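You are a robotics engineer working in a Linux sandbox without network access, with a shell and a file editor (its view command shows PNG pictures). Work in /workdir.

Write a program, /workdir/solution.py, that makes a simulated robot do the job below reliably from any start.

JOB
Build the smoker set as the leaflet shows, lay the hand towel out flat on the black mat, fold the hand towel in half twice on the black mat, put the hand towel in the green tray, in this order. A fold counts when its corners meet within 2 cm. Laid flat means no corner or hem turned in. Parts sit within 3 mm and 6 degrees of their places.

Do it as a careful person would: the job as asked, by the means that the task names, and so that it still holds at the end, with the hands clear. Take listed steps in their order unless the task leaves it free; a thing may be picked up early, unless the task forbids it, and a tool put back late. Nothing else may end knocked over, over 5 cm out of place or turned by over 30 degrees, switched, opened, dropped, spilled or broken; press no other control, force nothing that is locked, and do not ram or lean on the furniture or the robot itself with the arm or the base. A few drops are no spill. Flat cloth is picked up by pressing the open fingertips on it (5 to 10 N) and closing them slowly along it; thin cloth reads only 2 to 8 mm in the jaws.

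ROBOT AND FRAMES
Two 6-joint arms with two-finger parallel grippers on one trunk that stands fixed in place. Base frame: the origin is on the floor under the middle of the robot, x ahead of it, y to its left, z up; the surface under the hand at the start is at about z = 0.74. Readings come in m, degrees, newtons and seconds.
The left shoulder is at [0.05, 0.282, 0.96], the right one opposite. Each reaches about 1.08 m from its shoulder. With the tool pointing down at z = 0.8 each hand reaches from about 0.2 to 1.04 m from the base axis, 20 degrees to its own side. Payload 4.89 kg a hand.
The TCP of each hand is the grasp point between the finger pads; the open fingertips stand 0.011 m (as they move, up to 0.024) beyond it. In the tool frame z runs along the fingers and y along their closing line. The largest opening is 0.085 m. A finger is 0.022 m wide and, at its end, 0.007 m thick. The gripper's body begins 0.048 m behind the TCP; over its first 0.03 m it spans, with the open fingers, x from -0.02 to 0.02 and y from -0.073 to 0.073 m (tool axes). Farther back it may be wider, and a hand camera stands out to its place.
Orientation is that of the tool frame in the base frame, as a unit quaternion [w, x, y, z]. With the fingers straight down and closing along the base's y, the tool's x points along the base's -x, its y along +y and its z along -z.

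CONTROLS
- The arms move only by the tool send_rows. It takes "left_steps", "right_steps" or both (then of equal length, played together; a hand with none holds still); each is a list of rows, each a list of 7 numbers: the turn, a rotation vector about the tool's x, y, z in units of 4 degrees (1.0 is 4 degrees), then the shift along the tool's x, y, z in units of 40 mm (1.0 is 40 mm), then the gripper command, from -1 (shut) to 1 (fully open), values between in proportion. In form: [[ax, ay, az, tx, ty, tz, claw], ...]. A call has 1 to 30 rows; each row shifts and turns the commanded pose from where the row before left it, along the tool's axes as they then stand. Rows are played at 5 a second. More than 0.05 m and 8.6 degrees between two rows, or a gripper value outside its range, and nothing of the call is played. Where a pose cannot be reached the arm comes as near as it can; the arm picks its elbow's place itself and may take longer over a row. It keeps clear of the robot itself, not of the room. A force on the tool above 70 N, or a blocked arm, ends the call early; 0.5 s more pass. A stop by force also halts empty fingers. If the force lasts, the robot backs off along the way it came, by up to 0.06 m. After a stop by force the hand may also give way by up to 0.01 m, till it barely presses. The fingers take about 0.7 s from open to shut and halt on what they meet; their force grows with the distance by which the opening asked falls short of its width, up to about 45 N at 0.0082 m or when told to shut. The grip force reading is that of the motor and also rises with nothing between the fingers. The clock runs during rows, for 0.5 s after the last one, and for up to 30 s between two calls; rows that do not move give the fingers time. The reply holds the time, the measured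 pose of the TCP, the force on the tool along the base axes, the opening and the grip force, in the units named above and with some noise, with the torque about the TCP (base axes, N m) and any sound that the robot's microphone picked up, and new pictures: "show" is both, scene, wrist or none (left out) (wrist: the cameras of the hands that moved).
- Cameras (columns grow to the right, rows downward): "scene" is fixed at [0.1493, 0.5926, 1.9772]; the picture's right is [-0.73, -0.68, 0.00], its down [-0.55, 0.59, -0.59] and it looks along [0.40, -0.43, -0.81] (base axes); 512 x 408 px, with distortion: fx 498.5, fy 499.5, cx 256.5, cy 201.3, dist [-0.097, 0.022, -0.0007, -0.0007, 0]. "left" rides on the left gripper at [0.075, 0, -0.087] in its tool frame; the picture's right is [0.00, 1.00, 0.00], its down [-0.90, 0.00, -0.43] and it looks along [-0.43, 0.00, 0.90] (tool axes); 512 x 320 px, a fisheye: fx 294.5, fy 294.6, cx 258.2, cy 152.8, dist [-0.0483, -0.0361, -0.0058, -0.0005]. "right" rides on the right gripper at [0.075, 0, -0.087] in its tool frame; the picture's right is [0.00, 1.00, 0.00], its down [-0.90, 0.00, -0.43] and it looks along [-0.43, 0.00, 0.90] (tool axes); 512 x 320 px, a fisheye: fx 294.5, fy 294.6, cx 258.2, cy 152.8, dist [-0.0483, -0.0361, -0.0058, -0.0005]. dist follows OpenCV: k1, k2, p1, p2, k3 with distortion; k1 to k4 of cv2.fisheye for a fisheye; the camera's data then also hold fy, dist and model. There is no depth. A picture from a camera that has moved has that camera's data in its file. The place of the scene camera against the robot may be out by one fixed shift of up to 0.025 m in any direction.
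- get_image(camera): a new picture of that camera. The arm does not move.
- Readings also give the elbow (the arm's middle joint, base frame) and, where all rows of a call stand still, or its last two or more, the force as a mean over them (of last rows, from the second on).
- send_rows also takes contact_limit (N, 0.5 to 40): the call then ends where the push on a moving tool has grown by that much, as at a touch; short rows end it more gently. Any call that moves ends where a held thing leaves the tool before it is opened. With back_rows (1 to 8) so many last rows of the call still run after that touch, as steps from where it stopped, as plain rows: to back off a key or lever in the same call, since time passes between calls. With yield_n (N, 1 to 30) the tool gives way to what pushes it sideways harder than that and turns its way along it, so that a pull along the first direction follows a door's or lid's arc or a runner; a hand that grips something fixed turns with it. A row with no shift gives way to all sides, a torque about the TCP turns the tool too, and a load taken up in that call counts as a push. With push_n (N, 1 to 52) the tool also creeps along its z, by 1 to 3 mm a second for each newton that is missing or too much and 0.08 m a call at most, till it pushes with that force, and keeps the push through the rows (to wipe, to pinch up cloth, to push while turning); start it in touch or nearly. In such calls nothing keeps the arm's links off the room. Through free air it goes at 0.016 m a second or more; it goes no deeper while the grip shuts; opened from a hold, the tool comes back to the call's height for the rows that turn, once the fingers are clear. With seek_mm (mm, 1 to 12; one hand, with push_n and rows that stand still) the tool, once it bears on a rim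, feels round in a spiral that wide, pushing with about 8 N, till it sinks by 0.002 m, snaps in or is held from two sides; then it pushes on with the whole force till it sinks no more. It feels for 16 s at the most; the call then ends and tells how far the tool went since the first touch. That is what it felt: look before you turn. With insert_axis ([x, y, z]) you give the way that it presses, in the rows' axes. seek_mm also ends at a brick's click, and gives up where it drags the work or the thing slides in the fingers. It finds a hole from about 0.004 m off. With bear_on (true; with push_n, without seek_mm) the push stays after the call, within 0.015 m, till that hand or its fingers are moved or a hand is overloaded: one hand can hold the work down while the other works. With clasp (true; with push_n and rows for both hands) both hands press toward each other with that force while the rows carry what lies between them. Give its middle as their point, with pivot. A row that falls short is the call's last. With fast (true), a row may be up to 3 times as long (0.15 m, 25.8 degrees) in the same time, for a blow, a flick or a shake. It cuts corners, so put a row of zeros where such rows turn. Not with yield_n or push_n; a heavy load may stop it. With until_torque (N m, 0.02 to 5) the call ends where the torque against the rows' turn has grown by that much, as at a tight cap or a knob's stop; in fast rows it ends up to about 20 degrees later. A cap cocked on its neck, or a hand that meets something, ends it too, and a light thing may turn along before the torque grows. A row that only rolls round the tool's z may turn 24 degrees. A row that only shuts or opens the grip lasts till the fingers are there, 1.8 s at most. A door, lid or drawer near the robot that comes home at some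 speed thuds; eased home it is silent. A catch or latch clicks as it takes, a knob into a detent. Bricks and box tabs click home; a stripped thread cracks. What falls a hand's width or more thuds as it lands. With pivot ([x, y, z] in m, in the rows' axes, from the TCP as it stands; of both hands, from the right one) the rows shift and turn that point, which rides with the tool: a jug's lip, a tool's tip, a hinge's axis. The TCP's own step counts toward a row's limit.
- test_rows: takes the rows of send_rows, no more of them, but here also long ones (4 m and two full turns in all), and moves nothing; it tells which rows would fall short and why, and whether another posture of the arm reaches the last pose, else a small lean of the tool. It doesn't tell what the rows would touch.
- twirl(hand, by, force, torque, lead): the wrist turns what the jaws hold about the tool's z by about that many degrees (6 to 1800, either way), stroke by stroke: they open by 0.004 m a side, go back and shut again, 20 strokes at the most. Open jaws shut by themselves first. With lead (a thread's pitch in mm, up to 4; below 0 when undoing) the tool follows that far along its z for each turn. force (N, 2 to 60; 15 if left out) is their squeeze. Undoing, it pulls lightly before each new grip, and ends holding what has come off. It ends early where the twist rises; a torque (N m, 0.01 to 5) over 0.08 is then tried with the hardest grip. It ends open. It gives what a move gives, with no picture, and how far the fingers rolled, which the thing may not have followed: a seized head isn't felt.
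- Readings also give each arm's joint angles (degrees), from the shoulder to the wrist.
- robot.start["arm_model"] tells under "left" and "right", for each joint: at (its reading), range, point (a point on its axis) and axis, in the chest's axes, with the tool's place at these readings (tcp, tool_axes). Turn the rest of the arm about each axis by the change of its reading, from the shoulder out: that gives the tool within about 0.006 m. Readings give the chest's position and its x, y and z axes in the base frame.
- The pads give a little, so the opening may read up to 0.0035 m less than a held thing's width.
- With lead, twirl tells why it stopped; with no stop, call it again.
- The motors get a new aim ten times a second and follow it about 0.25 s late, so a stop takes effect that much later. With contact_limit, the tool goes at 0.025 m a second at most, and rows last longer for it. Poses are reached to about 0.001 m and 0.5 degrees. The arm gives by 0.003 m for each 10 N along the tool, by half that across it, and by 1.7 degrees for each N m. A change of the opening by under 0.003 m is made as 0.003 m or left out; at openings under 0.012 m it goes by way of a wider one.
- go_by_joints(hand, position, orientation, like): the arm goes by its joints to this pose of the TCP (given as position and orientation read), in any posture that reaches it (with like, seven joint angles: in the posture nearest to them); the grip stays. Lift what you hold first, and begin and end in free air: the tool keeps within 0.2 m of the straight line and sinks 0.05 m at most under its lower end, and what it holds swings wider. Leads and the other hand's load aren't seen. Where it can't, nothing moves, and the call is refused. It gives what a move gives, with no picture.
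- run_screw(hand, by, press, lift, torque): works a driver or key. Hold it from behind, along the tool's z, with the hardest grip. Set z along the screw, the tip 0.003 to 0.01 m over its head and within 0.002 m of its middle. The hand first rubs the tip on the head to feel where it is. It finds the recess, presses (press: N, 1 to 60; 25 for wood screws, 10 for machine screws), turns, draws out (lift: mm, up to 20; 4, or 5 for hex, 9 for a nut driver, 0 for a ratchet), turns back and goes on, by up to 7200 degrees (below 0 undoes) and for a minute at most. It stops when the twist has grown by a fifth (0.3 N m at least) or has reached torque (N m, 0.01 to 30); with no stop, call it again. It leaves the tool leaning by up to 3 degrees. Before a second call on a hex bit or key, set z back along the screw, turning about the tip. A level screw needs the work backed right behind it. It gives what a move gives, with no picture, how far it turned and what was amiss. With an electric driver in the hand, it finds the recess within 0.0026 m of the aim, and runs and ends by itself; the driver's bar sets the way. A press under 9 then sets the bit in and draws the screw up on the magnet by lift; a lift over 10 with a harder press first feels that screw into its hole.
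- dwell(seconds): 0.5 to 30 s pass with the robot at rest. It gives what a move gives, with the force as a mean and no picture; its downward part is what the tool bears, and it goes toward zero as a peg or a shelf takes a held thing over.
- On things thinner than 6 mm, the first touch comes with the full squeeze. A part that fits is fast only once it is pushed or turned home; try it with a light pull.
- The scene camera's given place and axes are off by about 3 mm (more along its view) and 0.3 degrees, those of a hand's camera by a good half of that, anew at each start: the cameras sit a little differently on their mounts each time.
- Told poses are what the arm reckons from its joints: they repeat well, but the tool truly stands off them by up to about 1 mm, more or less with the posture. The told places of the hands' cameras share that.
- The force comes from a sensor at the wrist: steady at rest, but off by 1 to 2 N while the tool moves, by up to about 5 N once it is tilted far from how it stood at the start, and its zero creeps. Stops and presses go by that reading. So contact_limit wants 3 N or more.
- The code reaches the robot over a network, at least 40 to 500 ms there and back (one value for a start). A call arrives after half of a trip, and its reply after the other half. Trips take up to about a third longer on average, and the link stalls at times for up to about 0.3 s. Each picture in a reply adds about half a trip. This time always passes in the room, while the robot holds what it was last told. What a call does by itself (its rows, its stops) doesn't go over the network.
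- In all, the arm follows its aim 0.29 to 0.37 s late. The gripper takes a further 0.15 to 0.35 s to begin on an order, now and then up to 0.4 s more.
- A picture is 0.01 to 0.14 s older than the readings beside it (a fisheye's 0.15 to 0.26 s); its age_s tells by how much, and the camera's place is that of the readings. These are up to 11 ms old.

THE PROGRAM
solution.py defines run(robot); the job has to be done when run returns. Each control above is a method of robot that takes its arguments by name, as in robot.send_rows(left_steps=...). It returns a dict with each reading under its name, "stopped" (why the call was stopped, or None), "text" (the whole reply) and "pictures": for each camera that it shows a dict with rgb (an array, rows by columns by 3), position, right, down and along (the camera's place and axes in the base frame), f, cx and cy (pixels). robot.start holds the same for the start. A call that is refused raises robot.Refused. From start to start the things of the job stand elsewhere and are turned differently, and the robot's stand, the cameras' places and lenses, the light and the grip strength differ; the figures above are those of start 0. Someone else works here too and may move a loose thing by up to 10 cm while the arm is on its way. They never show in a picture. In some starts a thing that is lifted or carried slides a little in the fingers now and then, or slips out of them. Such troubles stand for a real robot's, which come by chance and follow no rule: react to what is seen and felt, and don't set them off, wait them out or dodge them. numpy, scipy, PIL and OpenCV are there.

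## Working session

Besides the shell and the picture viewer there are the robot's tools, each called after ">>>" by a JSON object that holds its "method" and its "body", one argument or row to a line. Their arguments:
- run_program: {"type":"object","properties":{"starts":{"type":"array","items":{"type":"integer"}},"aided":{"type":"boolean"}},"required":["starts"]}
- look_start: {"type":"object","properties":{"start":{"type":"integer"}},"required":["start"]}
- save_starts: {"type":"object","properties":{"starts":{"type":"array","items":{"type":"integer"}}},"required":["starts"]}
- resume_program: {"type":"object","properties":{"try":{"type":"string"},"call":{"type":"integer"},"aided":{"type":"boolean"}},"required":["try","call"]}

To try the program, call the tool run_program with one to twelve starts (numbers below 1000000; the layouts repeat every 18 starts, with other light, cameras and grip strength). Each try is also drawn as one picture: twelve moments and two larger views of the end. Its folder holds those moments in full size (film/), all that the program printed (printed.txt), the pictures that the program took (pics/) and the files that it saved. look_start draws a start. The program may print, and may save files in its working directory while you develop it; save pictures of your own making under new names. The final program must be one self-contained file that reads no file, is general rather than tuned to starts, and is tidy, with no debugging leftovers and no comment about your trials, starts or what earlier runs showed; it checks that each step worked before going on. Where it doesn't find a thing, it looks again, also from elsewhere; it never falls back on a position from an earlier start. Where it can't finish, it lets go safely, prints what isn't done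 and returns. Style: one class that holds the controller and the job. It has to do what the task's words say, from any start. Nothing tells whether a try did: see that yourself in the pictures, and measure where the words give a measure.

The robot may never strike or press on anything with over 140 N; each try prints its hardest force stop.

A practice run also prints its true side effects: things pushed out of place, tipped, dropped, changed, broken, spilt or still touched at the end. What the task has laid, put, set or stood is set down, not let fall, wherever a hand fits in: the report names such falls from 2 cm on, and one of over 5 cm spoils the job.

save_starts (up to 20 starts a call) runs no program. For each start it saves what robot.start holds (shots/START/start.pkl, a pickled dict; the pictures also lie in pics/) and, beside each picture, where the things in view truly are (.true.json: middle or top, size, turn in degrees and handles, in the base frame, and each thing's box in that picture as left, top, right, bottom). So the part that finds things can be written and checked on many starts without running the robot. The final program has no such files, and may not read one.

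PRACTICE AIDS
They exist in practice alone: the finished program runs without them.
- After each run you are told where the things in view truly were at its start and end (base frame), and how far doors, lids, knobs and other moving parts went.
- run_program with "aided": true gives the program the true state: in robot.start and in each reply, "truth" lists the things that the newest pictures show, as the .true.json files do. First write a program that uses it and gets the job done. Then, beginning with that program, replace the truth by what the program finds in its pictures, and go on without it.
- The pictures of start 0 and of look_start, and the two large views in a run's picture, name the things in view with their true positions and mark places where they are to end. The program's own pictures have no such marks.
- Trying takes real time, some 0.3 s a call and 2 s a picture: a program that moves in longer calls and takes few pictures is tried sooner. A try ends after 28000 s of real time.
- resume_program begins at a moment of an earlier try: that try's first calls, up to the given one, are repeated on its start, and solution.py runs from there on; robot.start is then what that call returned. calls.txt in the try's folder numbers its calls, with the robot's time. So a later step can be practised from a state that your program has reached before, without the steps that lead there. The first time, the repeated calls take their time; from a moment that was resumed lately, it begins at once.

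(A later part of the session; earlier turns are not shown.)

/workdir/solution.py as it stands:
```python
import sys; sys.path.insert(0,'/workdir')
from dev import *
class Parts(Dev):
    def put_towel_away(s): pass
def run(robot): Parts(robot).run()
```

>>> {"method": "run_program", "body": {
  "starts": [135,144,145,146,147,148,149,150,151,152,153,154],
  "aided": true
}}

```text
start 135: the program ran to its end; ended at 476 s after 177 calls; force stops 0; side effects: none; picture: runs/018_start135/film.png
truly, at the start (base frame, m): slate serving board middle [0.815, -0.29, 0.747], turned -90.0 degrees; copper coaster middle [0.708, -0.284, 0.748], turned -101.0 degrees; small whisky glass middle [0.7, -0.373, 0.78], turned -81.0 degrees; grey chilling stone middle [0.612, -0.19, 0.752], turned -55.0 degrees; oak smoker top middle [0.595, -0.332, 0.759], turned -104.0 degrees; steel chip basket middle [0.696, -0.216, 0.751], turned -91.0 degrees; walnut smoker lid middle [0.615, -0.249, 0.757], turned -177.0 degrees; red oak chip tin middle [0.643, -0.475, 0.763], turned 125.0 degrees; blue almond dish middle [0.744, -0.532, 0.754], turned 78.0 degrees; hand towel middle [0.625, 0.39, 0.758], its own corners [[0.586, 0.431, 0.743], [0.553, 0.33, 0.746], [0.598, 0.286, 0.763], [0.625, 0.436, 0.767]], 36% lying open; black mat top [0.705, 0.045, 0.742], turned -90.0 degrees; tray top [0.906, 0.345, 0.744], turned -109.0 degrees
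truly, at the end (base frame, m): slate serving board middle [0.815, -0.29, 0.747], turned -90.0 degrees; copper coaster middle [0.814, -0.29, 0.756], turned 29.0 degrees; small whisky glass middle [0.815, -0.291, 0.792], turned -71.0 degrees; grey chilling stone middle [0.816, -0.291, 0.776], turned 1.0 degrees; oak smoker top middle [0.815, -0.29, 0.843], turned -104.0 degrees; steel chip basket middle [0.816, -0.29, 0.861], turned -101.0 degrees; walnut smoker lid middle [0.815, -0.291, 0.879], turned -177.0 degrees; red oak chip tin middle [0.814, -0.372, 0.771], turned -88.0 degrees; blue almond dish middle [0.815, -0.208, 0.762], turned 18.0 degrees; hand towel middle [0.625, 0.39, 0.758], its own corners [[0.586, 0.431, 0.743], [0.553, 0.33, 0.746], [0.598, 0.286, 0.763], [0.625, 0.436, 0.767]], 36% lying open; black mat top [0.705, 0.045, 0.742], turned -90.0 degrees; tray top [0.906, 0.345, 0.744], turned -109.0 degrees
truly, parts that move: pink gift box inner wall turns from 90 (shut) to 0 (open) degrees: -0 at the start, -0 to -0 on the way, -0 at the end; pink gift box wall top turns from 90 (shut) to 0 (open) degrees: -0 at the start, -0 to -0 on the way, -0 at the end; pink gift box right front ear turns from 90 (shut) to 0 (open) degrees: -0 at the start, -0 to -0 on the way, -0 at the end; pink gift box front wall turns from 90 (shut) to 0 (open) degrees: -0 at the start, -0 to -0 on the way, -0 at the end; pink gift box left front ear turns from 90 (shut) to 0 (open) degrees: -0 at the start, -0 to -0 on the way, -0 at the end
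Done: the smoker set is built and the folded hand towel lies in the green tray.

start 144: the program ran to its end; ended at 501 s after 180 calls; force stops 0; side effects: none; picture: runs/018_start144/film.png
truly, at the start (base frame, m): slate serving board middle [0.844, -0.32, 0.747], turned -100.0 degrees; copper coaster middle [0.674, -0.216, 0.748], turned 95.0 degrees; small whisky glass middle [0.725, -0.334, 0.78], turned -87.0 degrees; grey chilling stone middle [0.605, -0.462, 0.752], turned -10.0 degrees; oak smoker top middle [0.637, -0.341, 0.759], turned -89.0 degrees; steel chip basket middle [0.73, -0.151, 0.751], turned -5.0 degrees; walnut smoker lid middle [0.593, -0.198, 0.757], turned 5.0 degrees; red oak chip tin middle [0.673, -0.575, 0.763], turned 80.0 degrees; blue almond dish middle [0.702, -0.472, 0.754], turned -74.0 degrees; hand towel middle [0.672, 0.35, 0.757], its own corners [[0.653, 0.395, 0.743], [0.581, 0.327, 0.745], [0.612, 0.242, 0.75], [0.725, 0.366, 0.769]], 41% lying open; black mat top [0.755, 0.045, 0.742], turned -90.0 degrees; tray top [0.905, 0.388, 0.744], turned -88.0 degrees; green tray middle [0.905, 0.388, 0.75], turned -88.0 degrees
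truly, at the end (base frame, m): slate serving board middle [0.844, -0.32, 0.747], turned -100.0 degrees; copper coaster middle [0.844, -0.32, 0.756], turned 85.0 degrees; small whisky glass middle [0.844, -0.32, 0.792], turned -82.0 degrees; grey chilling stone middle [0.842, -0.32, 0.776], turned -9.0 degrees; oak smoker top middle [0.845, -0.32, 0.843], turned -79.0 degrees; steel chip basket middle [0.844, -0.319, 0.861], turned -15.0 degrees; walnut smoker lid middle [0.844, -0.32, 0.879], turned -4.0 degrees; red oak chip tin middle [0.831, -0.4, 0.771], turned -106.0 degrees; blue almond dish middle [0.859, -0.239, 0.762], turned -145.0 degrees; hand towel middle [0.672, 0.35, 0.757], its own corners [[0.653, 0.395, 0.743], [0.581, 0.327, 0.745], [0.612, 0.242, 0.75], [0.725, 0.366, 0.769]], 41% lying open; black mat top [0.755, 0.045, 0.742], turned -90.0 degrees; tray top [0.905, 0.388, 0.744], turned -88.0 degrees
truly, parts that move: pink gift box inner wall turns from 90 (shut) to 0 (open) degrees: -0 at the start, -0 to -0 on the way, -0 at the end; pink gift box wall top turns from 90 (shut) to 0 (open) degrees: -0 at the start, -0 to -0 on the way, -0 at the end; pink gift box right front ear turns from 90 (shut) to 0 (open) degrees: -0 at the start, -0 to -0 on the way, -0 at the end; pink gift box front wall turns from 90 (shut) to 0 (open) degrees: -0 at the start, -0 to -0 on the way, -0 at the end; pink gift box left front ear turns from 90 (shut) to 0 (open) degrees: -0 at the start, -0 to -0 on the way, -0 at the end
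Done: the smoker set is built and the folded hand towel lies in the green tray.

start 145: the program ran to its end; ended at 479 s after 196 calls; force stops 0; side effects: none; picture: runs/018_start145/film.png
truly, at the start (base frame, m): slate serving board middle [0.715, -0.29, 0.747], turned -90.0 degrees; copper coaster middle [0.554, -0.232, 0.748], turned -7.0 degrees; small whisky glass middle [0.595, -0.525, 0.78], turned 121.0 degrees; grey chilling stone middle [0.455, -0.248, 0.752], turned -104.0 degrees; oak smoker top middle [0.506, -0.389, 0.759], turned 176.0 degrees; steel chip basket middle [0.62, -0.174, 0.751], turned 91.0 degrees; walnut smoker lid middle [0.468, -0.184, 0.757], turned -123.0 degrees; red oak chip tin middle [0.624, -0.397, 0.763], turned 145.0 degrees; blue almond dish middle [0.467, -0.538, 0.754], turned -152.0 degrees; hand towel middle [0.52, 0.378, 0.757], its own corners [[0.501, 0.424, 0.743], [0.434, 0.347, 0.746], [0.456, 0.289, 0.754], [0.533, 0.421, 0.775]], 35% lying open; black mat top [0.605, 0.045, 0.742], turned -90.0 degrees; tray top [0.798, 0.36, 0.744], turned -81.0 degrees; green tray middle [0.798, 0.36, 0.75], turned -81.0 degrees
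truly, at the end (base frame, m): slate serving board middle [0.715, -0.29, 0.747], turned -90.0 degrees; copper coaster middle [0.714, -0.29, 0.756], turned -47.0 degrees; small whisky glass middle [0.715, -0.29, 0.792], turned 150.0 degrees; grey chilling stone middle [0.715, -0.29, 0.776], turned 179.0 degrees; oak smoker top middle [0.715, -0.289, 0.843], turned -174.0 degrees; steel chip basket middle [0.715, -0.289, 0.861], turned 80.0 degrees; walnut smoker lid middle [0.715, -0.29, 0.879], turned -132.0 degrees; red oak chip tin middle [0.716, -0.371, 0.771], turned -90.0 degrees; blue almond dish middle [0.716, -0.209, 0.762], turned 147.0 degrees; hand towel middle [0.52, 0.378, 0.757], its own corners [[0.501, 0.424, 0.743], [0.434, 0.347, 0.746], [0.456, 0.289, 0.754], [0.533, 0.421, 0.775]], 35% lying open; black mat top [0.605, 0.045, 0.742], turned -90.0 degrees; tray top [0.798, 0.36, 0.744], turned -81.0 degrees; green tray middle [0.798, 0.36, 0.75], turned -81.0 degrees
truly, parts that move: pink gift box inner wall turns from 90 (shut) to 0 (open) degrees: -0 at the start, -0 to -0 on the way, -0 at the end; pink gift box wall top turns from 90 (shut) to 0 (open) degrees: -0 at the start, -0 to -0 on the way, -0 at the end; pink gift box front wall turns from 90 (shut) to 0 (open) degrees: -0 at the start, -0 to -0 on the way, -0 at the end; pink gift box right front ear turns from 90 (shut) to 0 (open) degrees: -0 at the start, -0 to -0 on the way, -0 at the end; pink gift box left front ear turns from 90 (shut) to 0 (open) degrees: -0 at the start, -0 to -0 on the way, -0 at the end
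Done: the smoker set is built and the folded hand towel lies in the green tray.

start 146: the program ran to its end; ended at 490 s after 213 calls; force stops 0; side effects: none; picture: runs/018_start146/film.png
truly, at the start (base frame, m): slate serving board middle [0.862, -0.326, 0.747], turned -88.0 degrees; copper coaster middle [0.746, -0.263, 0.748], turned -89.0 degrees; small whisky glass middle [0.717, -0.341, 0.78], turned -92.0 degrees; grey chilling stone middle [0.593, -0.289, 0.752], turned 101.0 degrees; oak smoker top middle [0.614, -0.398, 0.759], turned -170.0 degrees; steel chip basket middle [0.767, -0.196, 0.752], turned 42.0 degrees; walnut smoker lid middle [0.654, -0.226, 0.757], turned -107.0 degrees; red oak chip tin middle [0.627, -0.565, 0.763], turned -51.0 degrees; blue almond dish middle [0.737, -0.5, 0.754], turned -30.0 degrees; hand towel middle [0.677, 0.318, 0.758], its own corners [[0.659, 0.368, 0.743], [0.591, 0.289, 0.745], [0.609, 0.237, 0.757], [0.694, 0.359, 0.775]], 35% lying open; black mat top [0.755, -0.005, 0.742], turned -90.0 degrees; tray top [0.91, 0.304, 0.744], turned -88.0 degrees; green tray middle [0.91, 0.304, 0.75], turned -88.0 degrees
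truly, at the end (base frame, m): slate serving board middle [0.862, -0.326, 0.747], turned -88.0 degrees; copper coaster middle [0.862, -0.326, 0.756], turned -7.0 degrees; small whisky glass middle [0.862, -0.327, 0.792], turned -90.0 degrees; grey chilling stone middle [0.863, -0.326, 0.776], turned 92.0 degrees; oak smoker top middle [0.863, -0.327, 0.843], turned -154.0 degrees; steel chip basket middle [0.863, -0.327, 0.861], turned 40.0 degrees; walnut smoker lid middle [0.862, -0.327, 0.879], turned -115.0 degrees; red oak chip tin middle [0.865, -0.408, 0.771], turned -89.0 degrees; blue almond dish middle [0.859, -0.246, 0.762], turned -88.0 degrees; hand towel middle [0.677, 0.318, 0.758], its own corners [[0.659, 0.368, 0.743], [0.591, 0.289, 0.745], [0.609, 0.237, 0.757], [0.694, 0.359, 0.775]], 35% lying open; black mat top [0.755, -0.005, 0.742], turned -90.0 degrees; tray top [0.91, 0.304, 0.744], turned -88.0 degrees
truly, parts that move: pink gift box inner wall turns from 90 (shut) to 0 (open) degrees: -0 at the start, -0 to -0 on the way, -0 at the end; pink gift box wall top turns from 90 (shut) to 0 (open) degrees: -0 at the start, -0 to -0 on the way, -0 at the end; pink gift box right front ear turns from 90 (shut) to 0 (open) degrees: -0 at the start, -0 to -0 on the way, -0 at the end; pink gift box front wall turns from 90 (shut) to 0 (open) degrees: -0 at the start, -0 to -0 on the way, -0 at the end; pink gift box left front ear turns from 90 (shut) to 0 (open) degrees: -0 at the start, -0 to -0 on the way, -0 at the end; pink gift box right side turns from 90 (shut) to 0 (open) degrees: -0 at the start, -0 to -0 on the way, -0 at the end
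Done: the smoker set is built and the folded hand towel lies in the green tray.

start 147: the program ran to its end; ended at 468 s after 196 calls; force stops 0; side effects: none; picture: runs/018_start147/film.png
truly, at the start (base frame, m): slate serving board middle [0.715, -0.24, 0.747], turned -90.0 degrees; copper coaster middle [0.625, -0.453, 0.748], turned 21.0 degrees; small whisky glass middle [0.588, -0.26, 0.78], turned 154.0 degrees; grey chilling stone middle [0.431, -0.188, 0.752], turned -177.0 degrees; oak smoker top middle [0.475, -0.27, 0.759], turned -100.0 degrees; steel chip basket middle [0.589, -0.18, 0.751], turned -142.0 degrees; walnut smoker lid middle [0.52, -0.501, 0.757], turned -2.0 degrees; red oak chip tin middle [0.52, -0.148, 0.763], turned 77.0 degrees; blue almond dish middle [0.524, -0.373, 0.754], turned 20.0 degrees; hand towel middle [0.547, 0.412, 0.757], its own corners [[0.526, 0.46, 0.743], [0.464, 0.377, 0.745], [0.496, 0.312, 0.746], [0.558, 0.457, 0.775]], 36% lying open; black mat top [0.605, 0.095, 0.742], turned -90.0 degrees; tray top [0.767, 0.408, 0.744], turned -86.0 degrees; green tray middle [0.767, 0.408, 0.75], turned -86.0 degrees; leaflet middle [0.874, 0.02, 0.873], turned -90.0 degrees
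truly, at the end (base frame, m): slate serving board middle [0.715, -0.24, 0.747], turned -90.0 degrees; copper coaster middle [0.715, -0.239, 0.756], turned 41.0 degrees; small whisky glass middle [0.716, -0.238, 0.792], turned 154.0 degrees; grey chilling stone middle [0.716, -0.239, 0.776], turned 88.0 degrees; oak smoker top middle [0.715, -0.239, 0.843], turned -100.0 degrees; steel chip basket middle [0.715, -0.239, 0.861], turned -153.0 degrees; walnut smoker lid middle [0.715, -0.239, 0.879], turned 27.0 degrees; red oak chip tin middle [0.716, -0.32, 0.771], turned -94.0 degrees; blue almond dish middle [0.716, -0.159, 0.762], turned -60.0 degrees; hand towel middle [0.547, 0.412, 0.757], its own corners [[0.526, 0.46, 0.743], [0.464, 0.377, 0.745], [0.496, 0.312, 0.746], [0.558, 0.457, 0.775]], 36% lying open; black mat top [0.605, 0.095, 0.742], turned -90.0 degrees; tray top [0.767, 0.408, 0.744], turned -86.0 degrees; green tray middle [0.767, 0.408, 0.75], turned -86.0 degrees; pink gift box inner wall middle [0.59, -0.721, 0.741], turned to -0.0 degrees (shut 90.0, open 0.0)
truly, parts that move: pink gift box inner wall turns from 90 (shut) to 0 (open) degrees: -0 at the start, -0 to -0 on the way, -0 at the end; pink gift box left front ear turns from 90 (shut) to 0 (open) degrees: -0 at the start, -0 to -0 on the way, -0 at the end; pink gift box wall top turns from 90 (shut) to 0 (open) degrees: -0 at the start, -0 to -0 on the way, -0 at the end; pink gift box front wall turns from 90 (shut) to 0 (open) degrees: -0 at the start, -0 to -0 on the way, -0 at the end; pink gift box right front ear turns from 90 (shut) to 0 (open) degrees: -0 at the start, -0 to -0 on the way, -0 at the end
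Done: the smoker set is built and the folded hand towel lies in the green tray.

start 148: the program ran to its end; ended at 476 s after 205 calls; force stops 0; side effects: none; picture: runs/018_start148/film.png
truly, at the start (base frame, m): slate serving board middle [0.785, -0.069, 0.749], turned -90.0 degrees; copper coaster middle [0.617, -0.142, 0.748], turned 33.0 degrees; small whisky glass middle [0.593, -0.475, 0.78], turned -13.0 degrees; grey chilling stone middle [0.691, -0.111, 0.752], turned 100.0 degrees; oak smoker top middle [0.589, -0.272, 0.759], turned 49.0 degrees; steel chip basket middle [0.538, -0.082, 0.751], turned -166.0 degrees; walnut smoker lid middle [0.81, -0.243, 0.757], turned -149.0 degrees; red oak chip tin middle [0.695, -0.406, 0.763], turned -150.0 degrees; blue almond dish middle [0.896, -0.296, 0.754], turned 30.0 degrees; hand towel middle [0.614, 0.477, 0.757], its own corners [[0.578, 0.515, 0.743], [0.543, 0.418, 0.746], [0.585, 0.372, 0.759], [0.614, 0.525, 0.771]], 36% lying open; black mat top [0.705, 0.145, 0.742], turned -90.0 degrees; tray top [0.864, 0.478, 0.744], turned -81.0 degrees; green tray middle [0.864, 0.478, 0.75], turned -81.0 degrees
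truly, at the end (base frame, m): slate serving board middle [0.786, -0.157, 0.747], turned -90.0 degrees; copper coaster middle [0.786, -0.157, 0.756], turned 33.0 degrees; small whisky glass middle [0.787, -0.157, 0.792], turned 17.0 degrees; grey chilling stone middle [0.787, -0.157, 0.776], turned 90.0 degrees; oak smoker top middle [0.787, -0.157, 0.843], turned 59.0 degrees; steel chip basket middle [0.788, -0.157, 0.861], turned -176.0 degrees; walnut smoker lid middle [0.787, -0.158, 0.879], turned 169.0 degrees; red oak chip tin middle [0.787, -0.239, 0.771], turned -87.0 degrees; blue almond dish middle [0.786, -0.076, 0.762], turned -49.0 degrees; hand towel middle [0.614, 0.477, 0.757], its own corners [[0.578, 0.515, 0.743], [0.543, 0.418, 0.746], [0.585, 0.372, 0.759], [0.614, 0.525, 0.771]], 36% lying open; black mat top [0.705, 0.145, 0.742], turned -90.0 degrees; tray top [0.864, 0.478, 0.744], turned -81.0 degrees; pink gift box inner wall middle [0.69, -0.671, 0.741], turned to -0.0 degrees (shut 90.0, open 0.0); pink gift box right front ear middle [0.587, -0.731, 0.741], turned to -0.0 degrees (shut 90.0, open 0.0)
truly, parts that move: pink gift box inner wall turns from 90 (shut) to 0 (open) degrees: -0 at the start, -0 to -0 on the way, -0 at the end; pink gift box left front ear turns from 90 (shut) to 0 (open) degrees: -0 at the start, -0 to -0 on the way, -0 at the end; pink gift box front wall turns from 90 (shut) to 0 (open) degrees: -0 at the start, -0 to -0 on the way, -0 at the end; pink gift box wall top turns from 90 (shut) to 0 (open) degrees: -0 at the start, -0 to -0 on the way, -0 at the end; pink gift box right front ear turns from 90 (shut) to 0 (open) degrees: -0 at the start, -0 to -0 on the way, -0 at the end
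Done: the smoker set is built and the folded hand towel lies in the green tray.

start 149: the program ran to its end; ended at 539 s after 230 calls; force stops 0; side effects: none; picture: runs/018_start149/film.png
truly, at the start (base frame, m): slate serving board middle [0.878, -0.271, 0.747], turned 176.0 degrees; copper coaster middle [0.653, -0.49, 0.748], turned -102.0 degrees; small whisky glass middle [0.667, -0.308, 0.78], turned -58.0 degrees; grey chilling stone middle [0.668, -0.154, 0.752], turned 57.0 degrees; oak smoker top middle [0.524, -0.256, 0.759], turned -106.0 degrees; steel chip basket middle [0.521, -0.162, 0.751], turned -16.0 degrees; walnut smoker lid middle [0.696, -0.221, 0.757], turned -175.0 degrees; red oak chip tin middle [0.562, -0.353, 0.763], turned 97.0 degrees; blue almond dish middle [0.535, -0.502, 0.754], turned -54.0 degrees; hand towel middle [0.575, 0.369, 0.759], its own corners [[0.541, 0.411, 0.743], [0.504, 0.304, 0.745], [0.534, 0.269, 0.767], [0.71, 0.448, 0.743]], 41% lying open; black mat top [0.655, 0.095, 0.742], turned -90.0 degrees; tray top [0.857, 0.421, 0.744], turned -79.0 degrees; green tray middle [0.857, 0.421, 0.75], turned -79.0 degrees
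truly, at the end (base frame, m): slate serving board middle [0.878, -0.271, 0.747], turned 176.0 degrees; copper coaster middle [0.879, -0.271, 0.756], turned -53.0 degrees; small whisky glass middle [0.879, -0.272, 0.792], turned -32.0 degrees; grey chilling stone middle [0.879, -0.273, 0.776], turned 176.0 degrees; oak smoker top middle [0.879, -0.272, 0.843], turned -99.0 degrees; steel chip basket middle [0.879, -0.272, 0.861], turned -19.0 degrees; walnut smoker lid middle [0.879, -0.272, 0.879], turned -178.0 degrees; red oak chip tin middle [0.96, -0.278, 0.771], turned -5.0 degrees; blue almond dish middle [0.798, -0.267, 0.762], turned -18.0 degrees; hand towel middle [0.575, 0.369, 0.759], its own corners [[0.541, 0.411, 0.743], [0.504, 0.304, 0.745], [0.534, 0.269, 0.767], [0.71, 0.448, 0.743]], 41% lying open; black mat top [0.655, 0.095, 0.742], turned -90.0 degrees; tray top [0.857, 0.421, 0.744], turned -79.0 degrees; pink gift box inner wall middle [0.64, -0.721, 0.741], turned to -0.0 degrees (shut 90.0, open 0.0)
truly, parts that move: pink gift box inner wall turns from 90 (shut) to 0 (open) degrees: -0 at the start, -0 to -0 on the way, -0 at the end; pink gift box wall top turns from 90 (shut) to 0 (open) degrees: -0 at the start, -0 to -0 on the way, -0 at the end; pink gift box front wall turns from 90 (shut) to 0 (open) degrees: -0 at the start, -0 to -0 on the way, -0 at the end; pink gift box left front ear turns from 90 (shut) to 0 (open) degrees: -0 at the start, -0 to -0 on the way, -0 at the end; pink gift box right front ear turns from 90 (shut) to 0 (open) degrees: -0 at the start, -0 to -0 on the way, -0 at the end
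Done: the smoker set is built and the folded hand towel lies in the green tray.

start 150: the program ran to its end; ended at 451 s after 171 calls; force stops 0; side effects: none; picture: runs/018_start150/film.png
truly, at the start (base frame, m): slate serving board middle [0.712, -0.296, 0.747], turned -88.0 degrees; copper coaster middle [0.608, -0.217, 0.748], turned -95.0 degrees; small whisky glass middle [0.591, -0.353, 0.78], turned -80.0 degrees; grey chilling stone middle [0.577, -0.439, 0.752], turned 26.0 degrees; oak smoker top middle [0.479, -0.335, 0.759], turned -20.0 degrees; steel chip basket middle [0.58, -0.149, 0.751], turned 73.0 degrees; walnut smoker lid middle [0.508, -0.231, 0.757], turned 60.0 degrees; red oak chip tin middle [0.561, -0.553, 0.763], turned -38.0 degrees; blue almond dish middle [0.479, -0.453, 0.754], turned 84.0 degrees; hand towel middle [0.497, 0.345, 0.757], its own corners [[0.492, 0.397, 0.743], [0.407, 0.337, 0.745], [0.409, 0.272, 0.752], [0.522, 0.385, 0.77]], 36% lying open; black mat top [0.605, 0.045, 0.742], turned -90.0 degrees; tray top [0.769, 0.366, 0.744], turned -80.0 degrees; green tray middle [0.769, 0.366, 0.75], turned -80.0 degrees; leaflet middle [0.874, -0.03, 0.873], turned -90.0 degrees
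truly, at the end (base frame, m): slate serving board middle [0.712, -0.296, 0.747], turned -88.0 degrees; copper coaster middle [0.711, -0.297, 0.756], turned -73.0 degrees; small whisky glass middle [0.711, -0.297, 0.792], turned -68.0 degrees; oak smoker top middle [0.712, -0.296, 0.843], turned -8.0 degrees; steel chip basket middle [0.712, -0.296, 0.861], turned 65.0 degrees; walnut smoker lid middle [0.712, -0.297, 0.879], turned 52.0 degrees; red oak chip tin middle [0.716, -0.377, 0.771], turned -89.0 degrees; blue almond dish middle [0.709, -0.215, 0.762], turned 16.0 degrees; hand towel middle [0.497, 0.345, 0.757], its own corners [[0.492, 0.397, 0.743], [0.407, 0.337, 0.745], [0.409, 0.272, 0.752], [0.522, 0.385, 0.77]], 36% lying open; black mat top [0.605, 0.045, 0.742], turned -90.0 degrees; tray top [0.769, 0.366, 0.744], turned -80.0 degrees; green tray middle [0.769, 0.366, 0.75], turned -80.0 degrees
truly, parts that move: pink gift box inner wall turns from 90 (shut) to 0 (open) degrees: -0 at the start, -0 to -0 on the way, -0 at the end; pink gift box wall top turns from 90 (shut) to 0 (open) degrees: -0 at the start, -0 to -0 on the way, -0 at the end; pink gift box front wall turns from 90 (shut) to 0 (open) degrees: -0 at the start, -0 to -0 on the way, -0 at the end; pink gift box right front ear turns from 90 (shut) to 0 (open) degrees: -0 at the start, -0 to -0 on the way, -0 at the end; pink gift box left front ear turns from 90 (shut) to 0 (open) degrees: -0 at the start, -0 to -0 on the way, -0 at the end
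Done: the smoker set is built and the folded hand towel lies in the green tray.

start 151: the program ran to its end; ended at 576 s after 218 calls; force stops 0; side effects: none; picture: runs/018_start151/film.png
truly, at the start (base frame, m): slate serving board middle [0.712, -0.285, 0.747], turned -90.0 degrees; copper coaster middle [0.479, -0.243, 0.748], turned 157.0 degrees; small whisky glass middle [0.579, -0.366, 0.78], turned 156.0 degrees; grey chilling stone middle [0.434, -0.368, 0.752], turned 95.0 degrees; oak smoker top middle [0.566, -0.494, 0.759], turned 24.0 degrees; steel chip basket middle [0.624, -0.19, 0.751], turned 3.0 degrees; walnut smoker lid middle [0.527, -0.165, 0.757], turned 2.0 degrees; red oak chip tin middle [0.501, -0.321, 0.763], turned 0.0 degrees; blue almond dish middle [0.814, -0.392, 0.754], turned -18.0 degrees; hand towel middle [0.516, 0.329, 0.76], its own corners [[0.492, 0.374, 0.743], [0.446, 0.267, 0.746], [0.474, 0.233, 0.772], [0.505, 0.372, 0.772]], 30% lying open; black mat top [0.605, 0.045, 0.742], turned -90.0 degrees; tray top [0.752, 0.368, 0.744], turned -90.0 degrees; green tray middle [0.752, 0.368, 0.75], turned -90.0 degrees
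truly, at the end (base frame, m): slate serving board middle [0.721, -0.284, 0.747], turned -90.0 degrees; copper coaster middle [0.721, -0.284, 0.756], turned 97.0 degrees; small whisky glass middle [0.721, -0.284, 0.792], turned 166.0 degrees; grey chilling stone middle [0.721, -0.284, 0.776], turned 89.0 degrees; oak smoker top middle [0.72, -0.284, 0.843], turned 44.0 degrees; steel chip basket middle [0.721, -0.284, 0.861], turned -8.0 degrees; walnut smoker lid middle [0.721, -0.284, 0.879], turned -9.0 degrees; red oak chip tin middle [0.72, -0.365, 0.771], turned -85.0 degrees; blue almond dish middle [0.722, -0.203, 0.762], turned -88.0 degrees; hand towel middle [0.516, 0.329, 0.76], its own corners [[0.492, 0.374, 0.743], [0.446, 0.267, 0.746], [0.474, 0.233, 0.772], [0.505, 0.372, 0.772]], 30% lying open; black mat top [0.605, 0.045, 0.742], turned -90.0 degrees; tray top [0.752, 0.368, 0.744], turned -90.0 degrees; green tray middle [0.752, 0.368, 0.75], turned -90.0 degrees
truly, parts that move: pink gift box inner wall turns from 90 (shut) to 0 (open) degrees: -0 at the start, -0 to -0 on the way, -0 at the end; pink gift box wall top turns from 90 (shut) to 0 (open) degrees: -0 at the start, -0 to -0 on the way, -0 at the end; pink gift box front wall turns from 90 (shut) to 0 (open) degrees: -0 at the start, -0 to -0 on the way, -0 at the end; pink gift box right front ear turns from 90 (shut) to 0 (open) degrees: -0 at the start, -0 to -0 on the way, -0 at the end
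Done: the smoker set is built and the folded hand towel lies in the green tray.

start 152: the program ran to its end; ended at 507 s after 218 calls; force stops 0; side effects: none; picture: runs/018_start152/film.png
truly, at the start (base frame, m): slate serving board middle [0.704, -0.176, 0.749], turned 96.0 degrees; copper coaster middle [0.573, -0.208, 0.748], turned 89.0 degrees; small whisky glass middle [0.478, -0.148, 0.78], turned 54.0 degrees; grey chilling stone middle [0.637, -0.403, 0.752], turned 1.0 degrees; oak smoker top middle [0.474, -0.269, 0.759], turned -80.0 degrees; steel chip basket middle [0.598, -0.322, 0.751], turned 105.0 degrees; walnut smoker lid middle [0.74, -0.378, 0.757], turned -24.0 degrees; red oak chip tin middle [0.561, -0.407, 0.763], turned -37.0 degrees; blue almond dish middle [0.446, -0.413, 0.754], turned 43.0 degrees; hand towel middle [0.529, 0.44, 0.758], its own corners [[0.492, 0.495, 0.743], [0.465, 0.381, 0.746], [0.482, 0.342, 0.749], [0.544, 0.464, 0.762]], 38% lying open; black mat top [0.605, 0.095, 0.742], turned -90.0 degrees; tray top [0.786, 0.426, 0.744], turned -89.0 degrees; green tray middle [0.786, 0.426, 0.75], turned -89.0 degrees; leaflet middle [0.874, 0.02, 0.873], turned -90.0 degrees
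truly, at the end (base frame, m): slate serving board middle [0.709, -0.21, 0.747], turned 96.0 degrees; copper coaster middle [0.708, -0.21, 0.756], turned 85.0 degrees; small whisky glass middle [0.709, -0.209, 0.792], turned 41.0 degrees; grey chilling stone middle [0.709, -0.21, 0.776], turned 6.0 degrees; oak smoker top middle [0.709, -0.209, 0.843], turned -71.0 degrees; steel chip basket middle [0.709, -0.209, 0.861], turned 102.0 degrees; walnut smoker lid middle [0.71, -0.209, 0.879], turned 56.0 degrees; red oak chip tin middle [0.718, -0.291, 0.771], turned -83.0 degrees; blue almond dish middle [0.7, -0.13, 0.762], turned -11.0 degrees; hand towel middle [0.529, 0.44, 0.758], its own corners [[0.492, 0.495, 0.743], [0.465, 0.381, 0.746], [0.482, 0.342, 0.749], [0.544, 0.464, 0.762]], 38% lying open; black mat top [0.605, 0.095, 0.742], turned -90.0 degrees; tray top [0.786, 0.426, 0.744], turned -89.0 degrees; green tray middle [0.786, 0.426, 0.75], turned -89.0 degrees; pink gift box inner wall middle [0.59, -0.721, 0.741], turned to -0.0 degrees (shut 90.0, open 0.0)
truly, parts that move: pink gift box inner wall turns from 90 (shut) to 0 (open) degrees: -0 at the start, -0 to -0 on the way, -0 at the end; pink gift box wall top turns from 90 (shut) to 0 (open) degrees: -0 at the start, -0 to -0 on the way, -0 at the end; pink gift box front wall turns from 90 (shut) to 0 (open) degrees: -0 at the start, -0 to -0 on the way, -0 at the end; pink gift box left front ear turns from 90 (shut) to 0 (open) degrees: -0 at the start, -0 to -0 on the way, -0 at the end; pink gift box right front ear turns from 90 (shut) to 0 (open) degrees: -0 at the start, -0 to -0 on the way, -0 at the end
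Done: the smoker set is built and the folded hand towel lies in the green tray.

start 153: the program ran to its end; ended at 504 s after 196 calls; force stops 0; side effects: none; picture: runs/018_start153/film.png
truly, at the start (base frame, m): slate serving board middle [0.815, -0.29, 0.747], turned -90.0 degrees; copper coaster middle [0.708, -0.284, 0.748], turned -101.0 degrees; small whisky glass middle [0.7, -0.373, 0.78], turned -81.0 degrees; grey chilling stone middle [0.612, -0.19, 0.752], turned -55.0 degrees; oak smoker top middle [0.595, -0.332, 0.759], turned -104.0 degrees; steel chip basket middle [0.696, -0.216, 0.751], turned -91.0 degrees; walnut smoker lid middle [0.615, -0.249, 0.757], turned -177.0 degrees; red oak chip tin middle [0.643, -0.475, 0.763], turned 125.0 degrees; blue almond dish middle [0.744, -0.532, 0.754], turned 78.0 degrees; hand towel middle [0.625, 0.39, 0.758], its own corners [[0.586, 0.431, 0.743], [0.553, 0.33, 0.746], [0.598, 0.286, 0.763], [0.625, 0.436, 0.767]], 36% lying open; black mat top [0.705, 0.045, 0.742], turned -90.0 degrees; tray top [0.906, 0.345, 0.744], turned -109.0 degrees; green tray middle [0.906, 0.345, 0.75], turned -109.0 degrees
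truly, at the end (base frame, m): slate serving board middle [0.815, -0.29, 0.747], turned -90.0 degrees; copper coaster middle [0.815, -0.29, 0.756], turned 33.0 degrees; small whisky glass middle [0.816, -0.29, 0.792], turned -72.0 degrees; grey chilling stone middle [0.816, -0.29, 0.776], turned 0.0 degrees; oak smoker top middle [0.815, -0.29, 0.843], turned -104.0 degrees; steel chip basket middle [0.816, -0.289, 0.861], turned -102.0 degrees; walnut smoker lid middle [0.817, -0.289, 0.879], turned 170.0 degrees; red oak chip tin middle [0.814, -0.371, 0.771], turned -88.0 degrees; blue almond dish middle [0.814, -0.211, 0.762], turned 18.0 degrees; hand towel middle [0.625, 0.39, 0.758], its own corners [[0.586, 0.431, 0.743], [0.553, 0.33, 0.746], [0.598, 0.286, 0.763], [0.625, 0.436, 0.767]], 36% lying open; black mat top [0.705, 0.045, 0.742], turned -90.0 degrees; tray top [0.906, 0.345, 0.744], turned -109.0 degrees
truly, parts that move: pink gift box inner wall turns from 90 (shut) to 0 (open) degrees: -0 at the start, -0 to -0 on the way, -0 at the end; pink gift box wall top turns from 90 (shut) to 0 (open) degrees: -0 at the start, -0 to -0 on the way, -0 at the end; pink gift box right front ear turns from 90 (shut) to 0 (open) degrees: -0 at the start, -0 to -0 on the way, -0 at the end; pink gift box front wall turns from 90 (shut) to 0 (open) degrees: -0 at the start, -0 to -0 on the way, -0 at the end; pink gift box left front ear turns from 90 (shut) to 0 (open) degrees: -0 at the start, -0 to -0 on the way, -0 at the end
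Done: the smoker set is built and the folded hand towel lies in the green tray.

start 154: the program ran to its end; ended at 559 s after 200 calls; force stops 0; side effects: none; picture: runs/018_start154/film.png
truly, at the start (base frame, m): slate serving board middle [0.765, -0.371, 0.747], turned -8.0 degrees; copper coaster middle [0.716, -0.515, 0.748], turned 155.0 degrees; small whisky glass middle [0.59, -0.609, 0.78], turned 153.0 degrees; grey chilling stone middle [0.476, -0.317, 0.752], turned 0.0 degrees; oak smoker top middle [0.484, -0.387, 0.759], turned -10.0 degrees; steel chip basket middle [0.721, -0.22, 0.751], turned 45.0 degrees; walnut smoker lid middle [0.501, -0.48, 0.757], turned 171.0 degrees; red oak chip tin middle [0.59, -0.246, 0.763], turned -22.0 degrees; blue almond dish middle [0.582, -0.471, 0.754], turned 29.0 degrees; hand towel middle [0.524, 0.324, 0.757], its own corners [[0.517, 0.374, 0.743], [0.431, 0.309, 0.746], [0.433, 0.258, 0.75], [0.575, 0.325, 0.768]], 39% lying open; black mat top [0.605, -0.005, 0.742], turned -90.0 degrees; tray top [0.764, 0.328, 0.744], turned -96.0 degrees; green tray middle [0.764, 0.328, 0.75], turned -96.0 degrees; leaflet middle [0.874, -0.08, 0.873], turned -90.0 degrees
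truly, at the end (base frame, m): slate serving board middle [0.765, -0.371, 0.747], turned -8.0 degrees; copper coaster middle [0.764, -0.371, 0.756], turned 166.0 degrees; small whisky glass middle [0.764, -0.371, 0.792], turned 176.0 degrees; grey chilling stone middle [0.767, -0.374, 0.776], turned 74.0 degrees; oak smoker top middle [0.765, -0.371, 0.843], turned -9.0 degrees; steel chip basket middle [0.765, -0.372, 0.861], turned 27.0 degrees; walnut smoker lid middle [0.766, -0.371, 0.879], turned 164.0 degrees; red oak chip tin middle [0.845, -0.383, 0.771], turned -9.0 degrees; blue almond dish middle [0.685, -0.359, 0.762], turned 40.0 degrees; hand towel middle [0.524, 0.324, 0.757], its own corners [[0.517, 0.374, 0.743], [0.431, 0.309, 0.746], [0.433, 0.258, 0.75], [0.575, 0.325, 0.768]], 39% lying open; black mat top [0.605, -0.005, 0.742], turned -90.0 degrees; tray top [0.764, 0.328, 0.744], turned -96.0 degrees; green tray middle [0.764, 0.328, 0.75], turned -96.0 degrees
truly, parts that move: pink gift box inner wall turns from 90 (shut) to 0 (open) degrees: -0 at the start, -0 to -0 on the way, -0 at the end; pink gift box wall top turns from 90 (shut) to 0 (open) degrees: -0 at the start, -0 to -0 on the way, -0 at the end; pink gift box left front ear turns from 90 (shut) to 0 (open) degrees: -0 at the start, -0 to -0 on the way, -0 at the end; pink gift box front wall turns from 90 (shut) to 0 (open) degrees: -0 at the start, -0 to -0 on the way, -0 at the end; pink gift box right front ear turns from 90 (shut) to 0 (open) degrees: -0 at the start, -0 to -0 on the way, -0 at the end
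Done: the smoker set is built and the folded hand towel lies in the green tray.
```

```bash
cd /workdir && ls && cat final.sh build.sh && wc -l src/*
```

```text
__pycache__
build.sh
dev.py
final.sh
lib.py
main.py
pics
runs
shots
solution.py
solution_017.py
src
src_v1
src_v2
src_v3
src_v4
src_v5
src_v6
src_v7
src_v8
start0
tools
view
#!/bin/bash
cd /workdir; ./build.sh
python3 - <<'P'
import re
s=open('/workdir/main.py').read()
s=s.replace("    def note(self, *_):\n        pass\n\n","")
s=re.sub(r'^ *self\.note\(.*\n','',s,flags=re.M)
s=re.sub(r'\n+(    # -{20,} )',r'\n\n\1',s)
s=re.sub(r'\n+def run\(robot\)',r'\n\n\ndef run(robot)',s)
assert 'note(' not in s
open('/workdir/solution.py','w').write(s)
P
python3 -m pyflakes solution.py 2>&1 | head; wc solution.py; awk '{ if (length($0)>132) print NR": "length($0) }' solution.py
#!/bin/bash
cd /workdir; cat src/*.py > main.py
   270 src/00_head.py
   155 src/10_motion.py
   322 src/20_vision.py
   463 src/30_parts.py
   154 src/35_fallen.py
   587 src/40_towel.py
     3 src/90_tail.py
  1954 total
```

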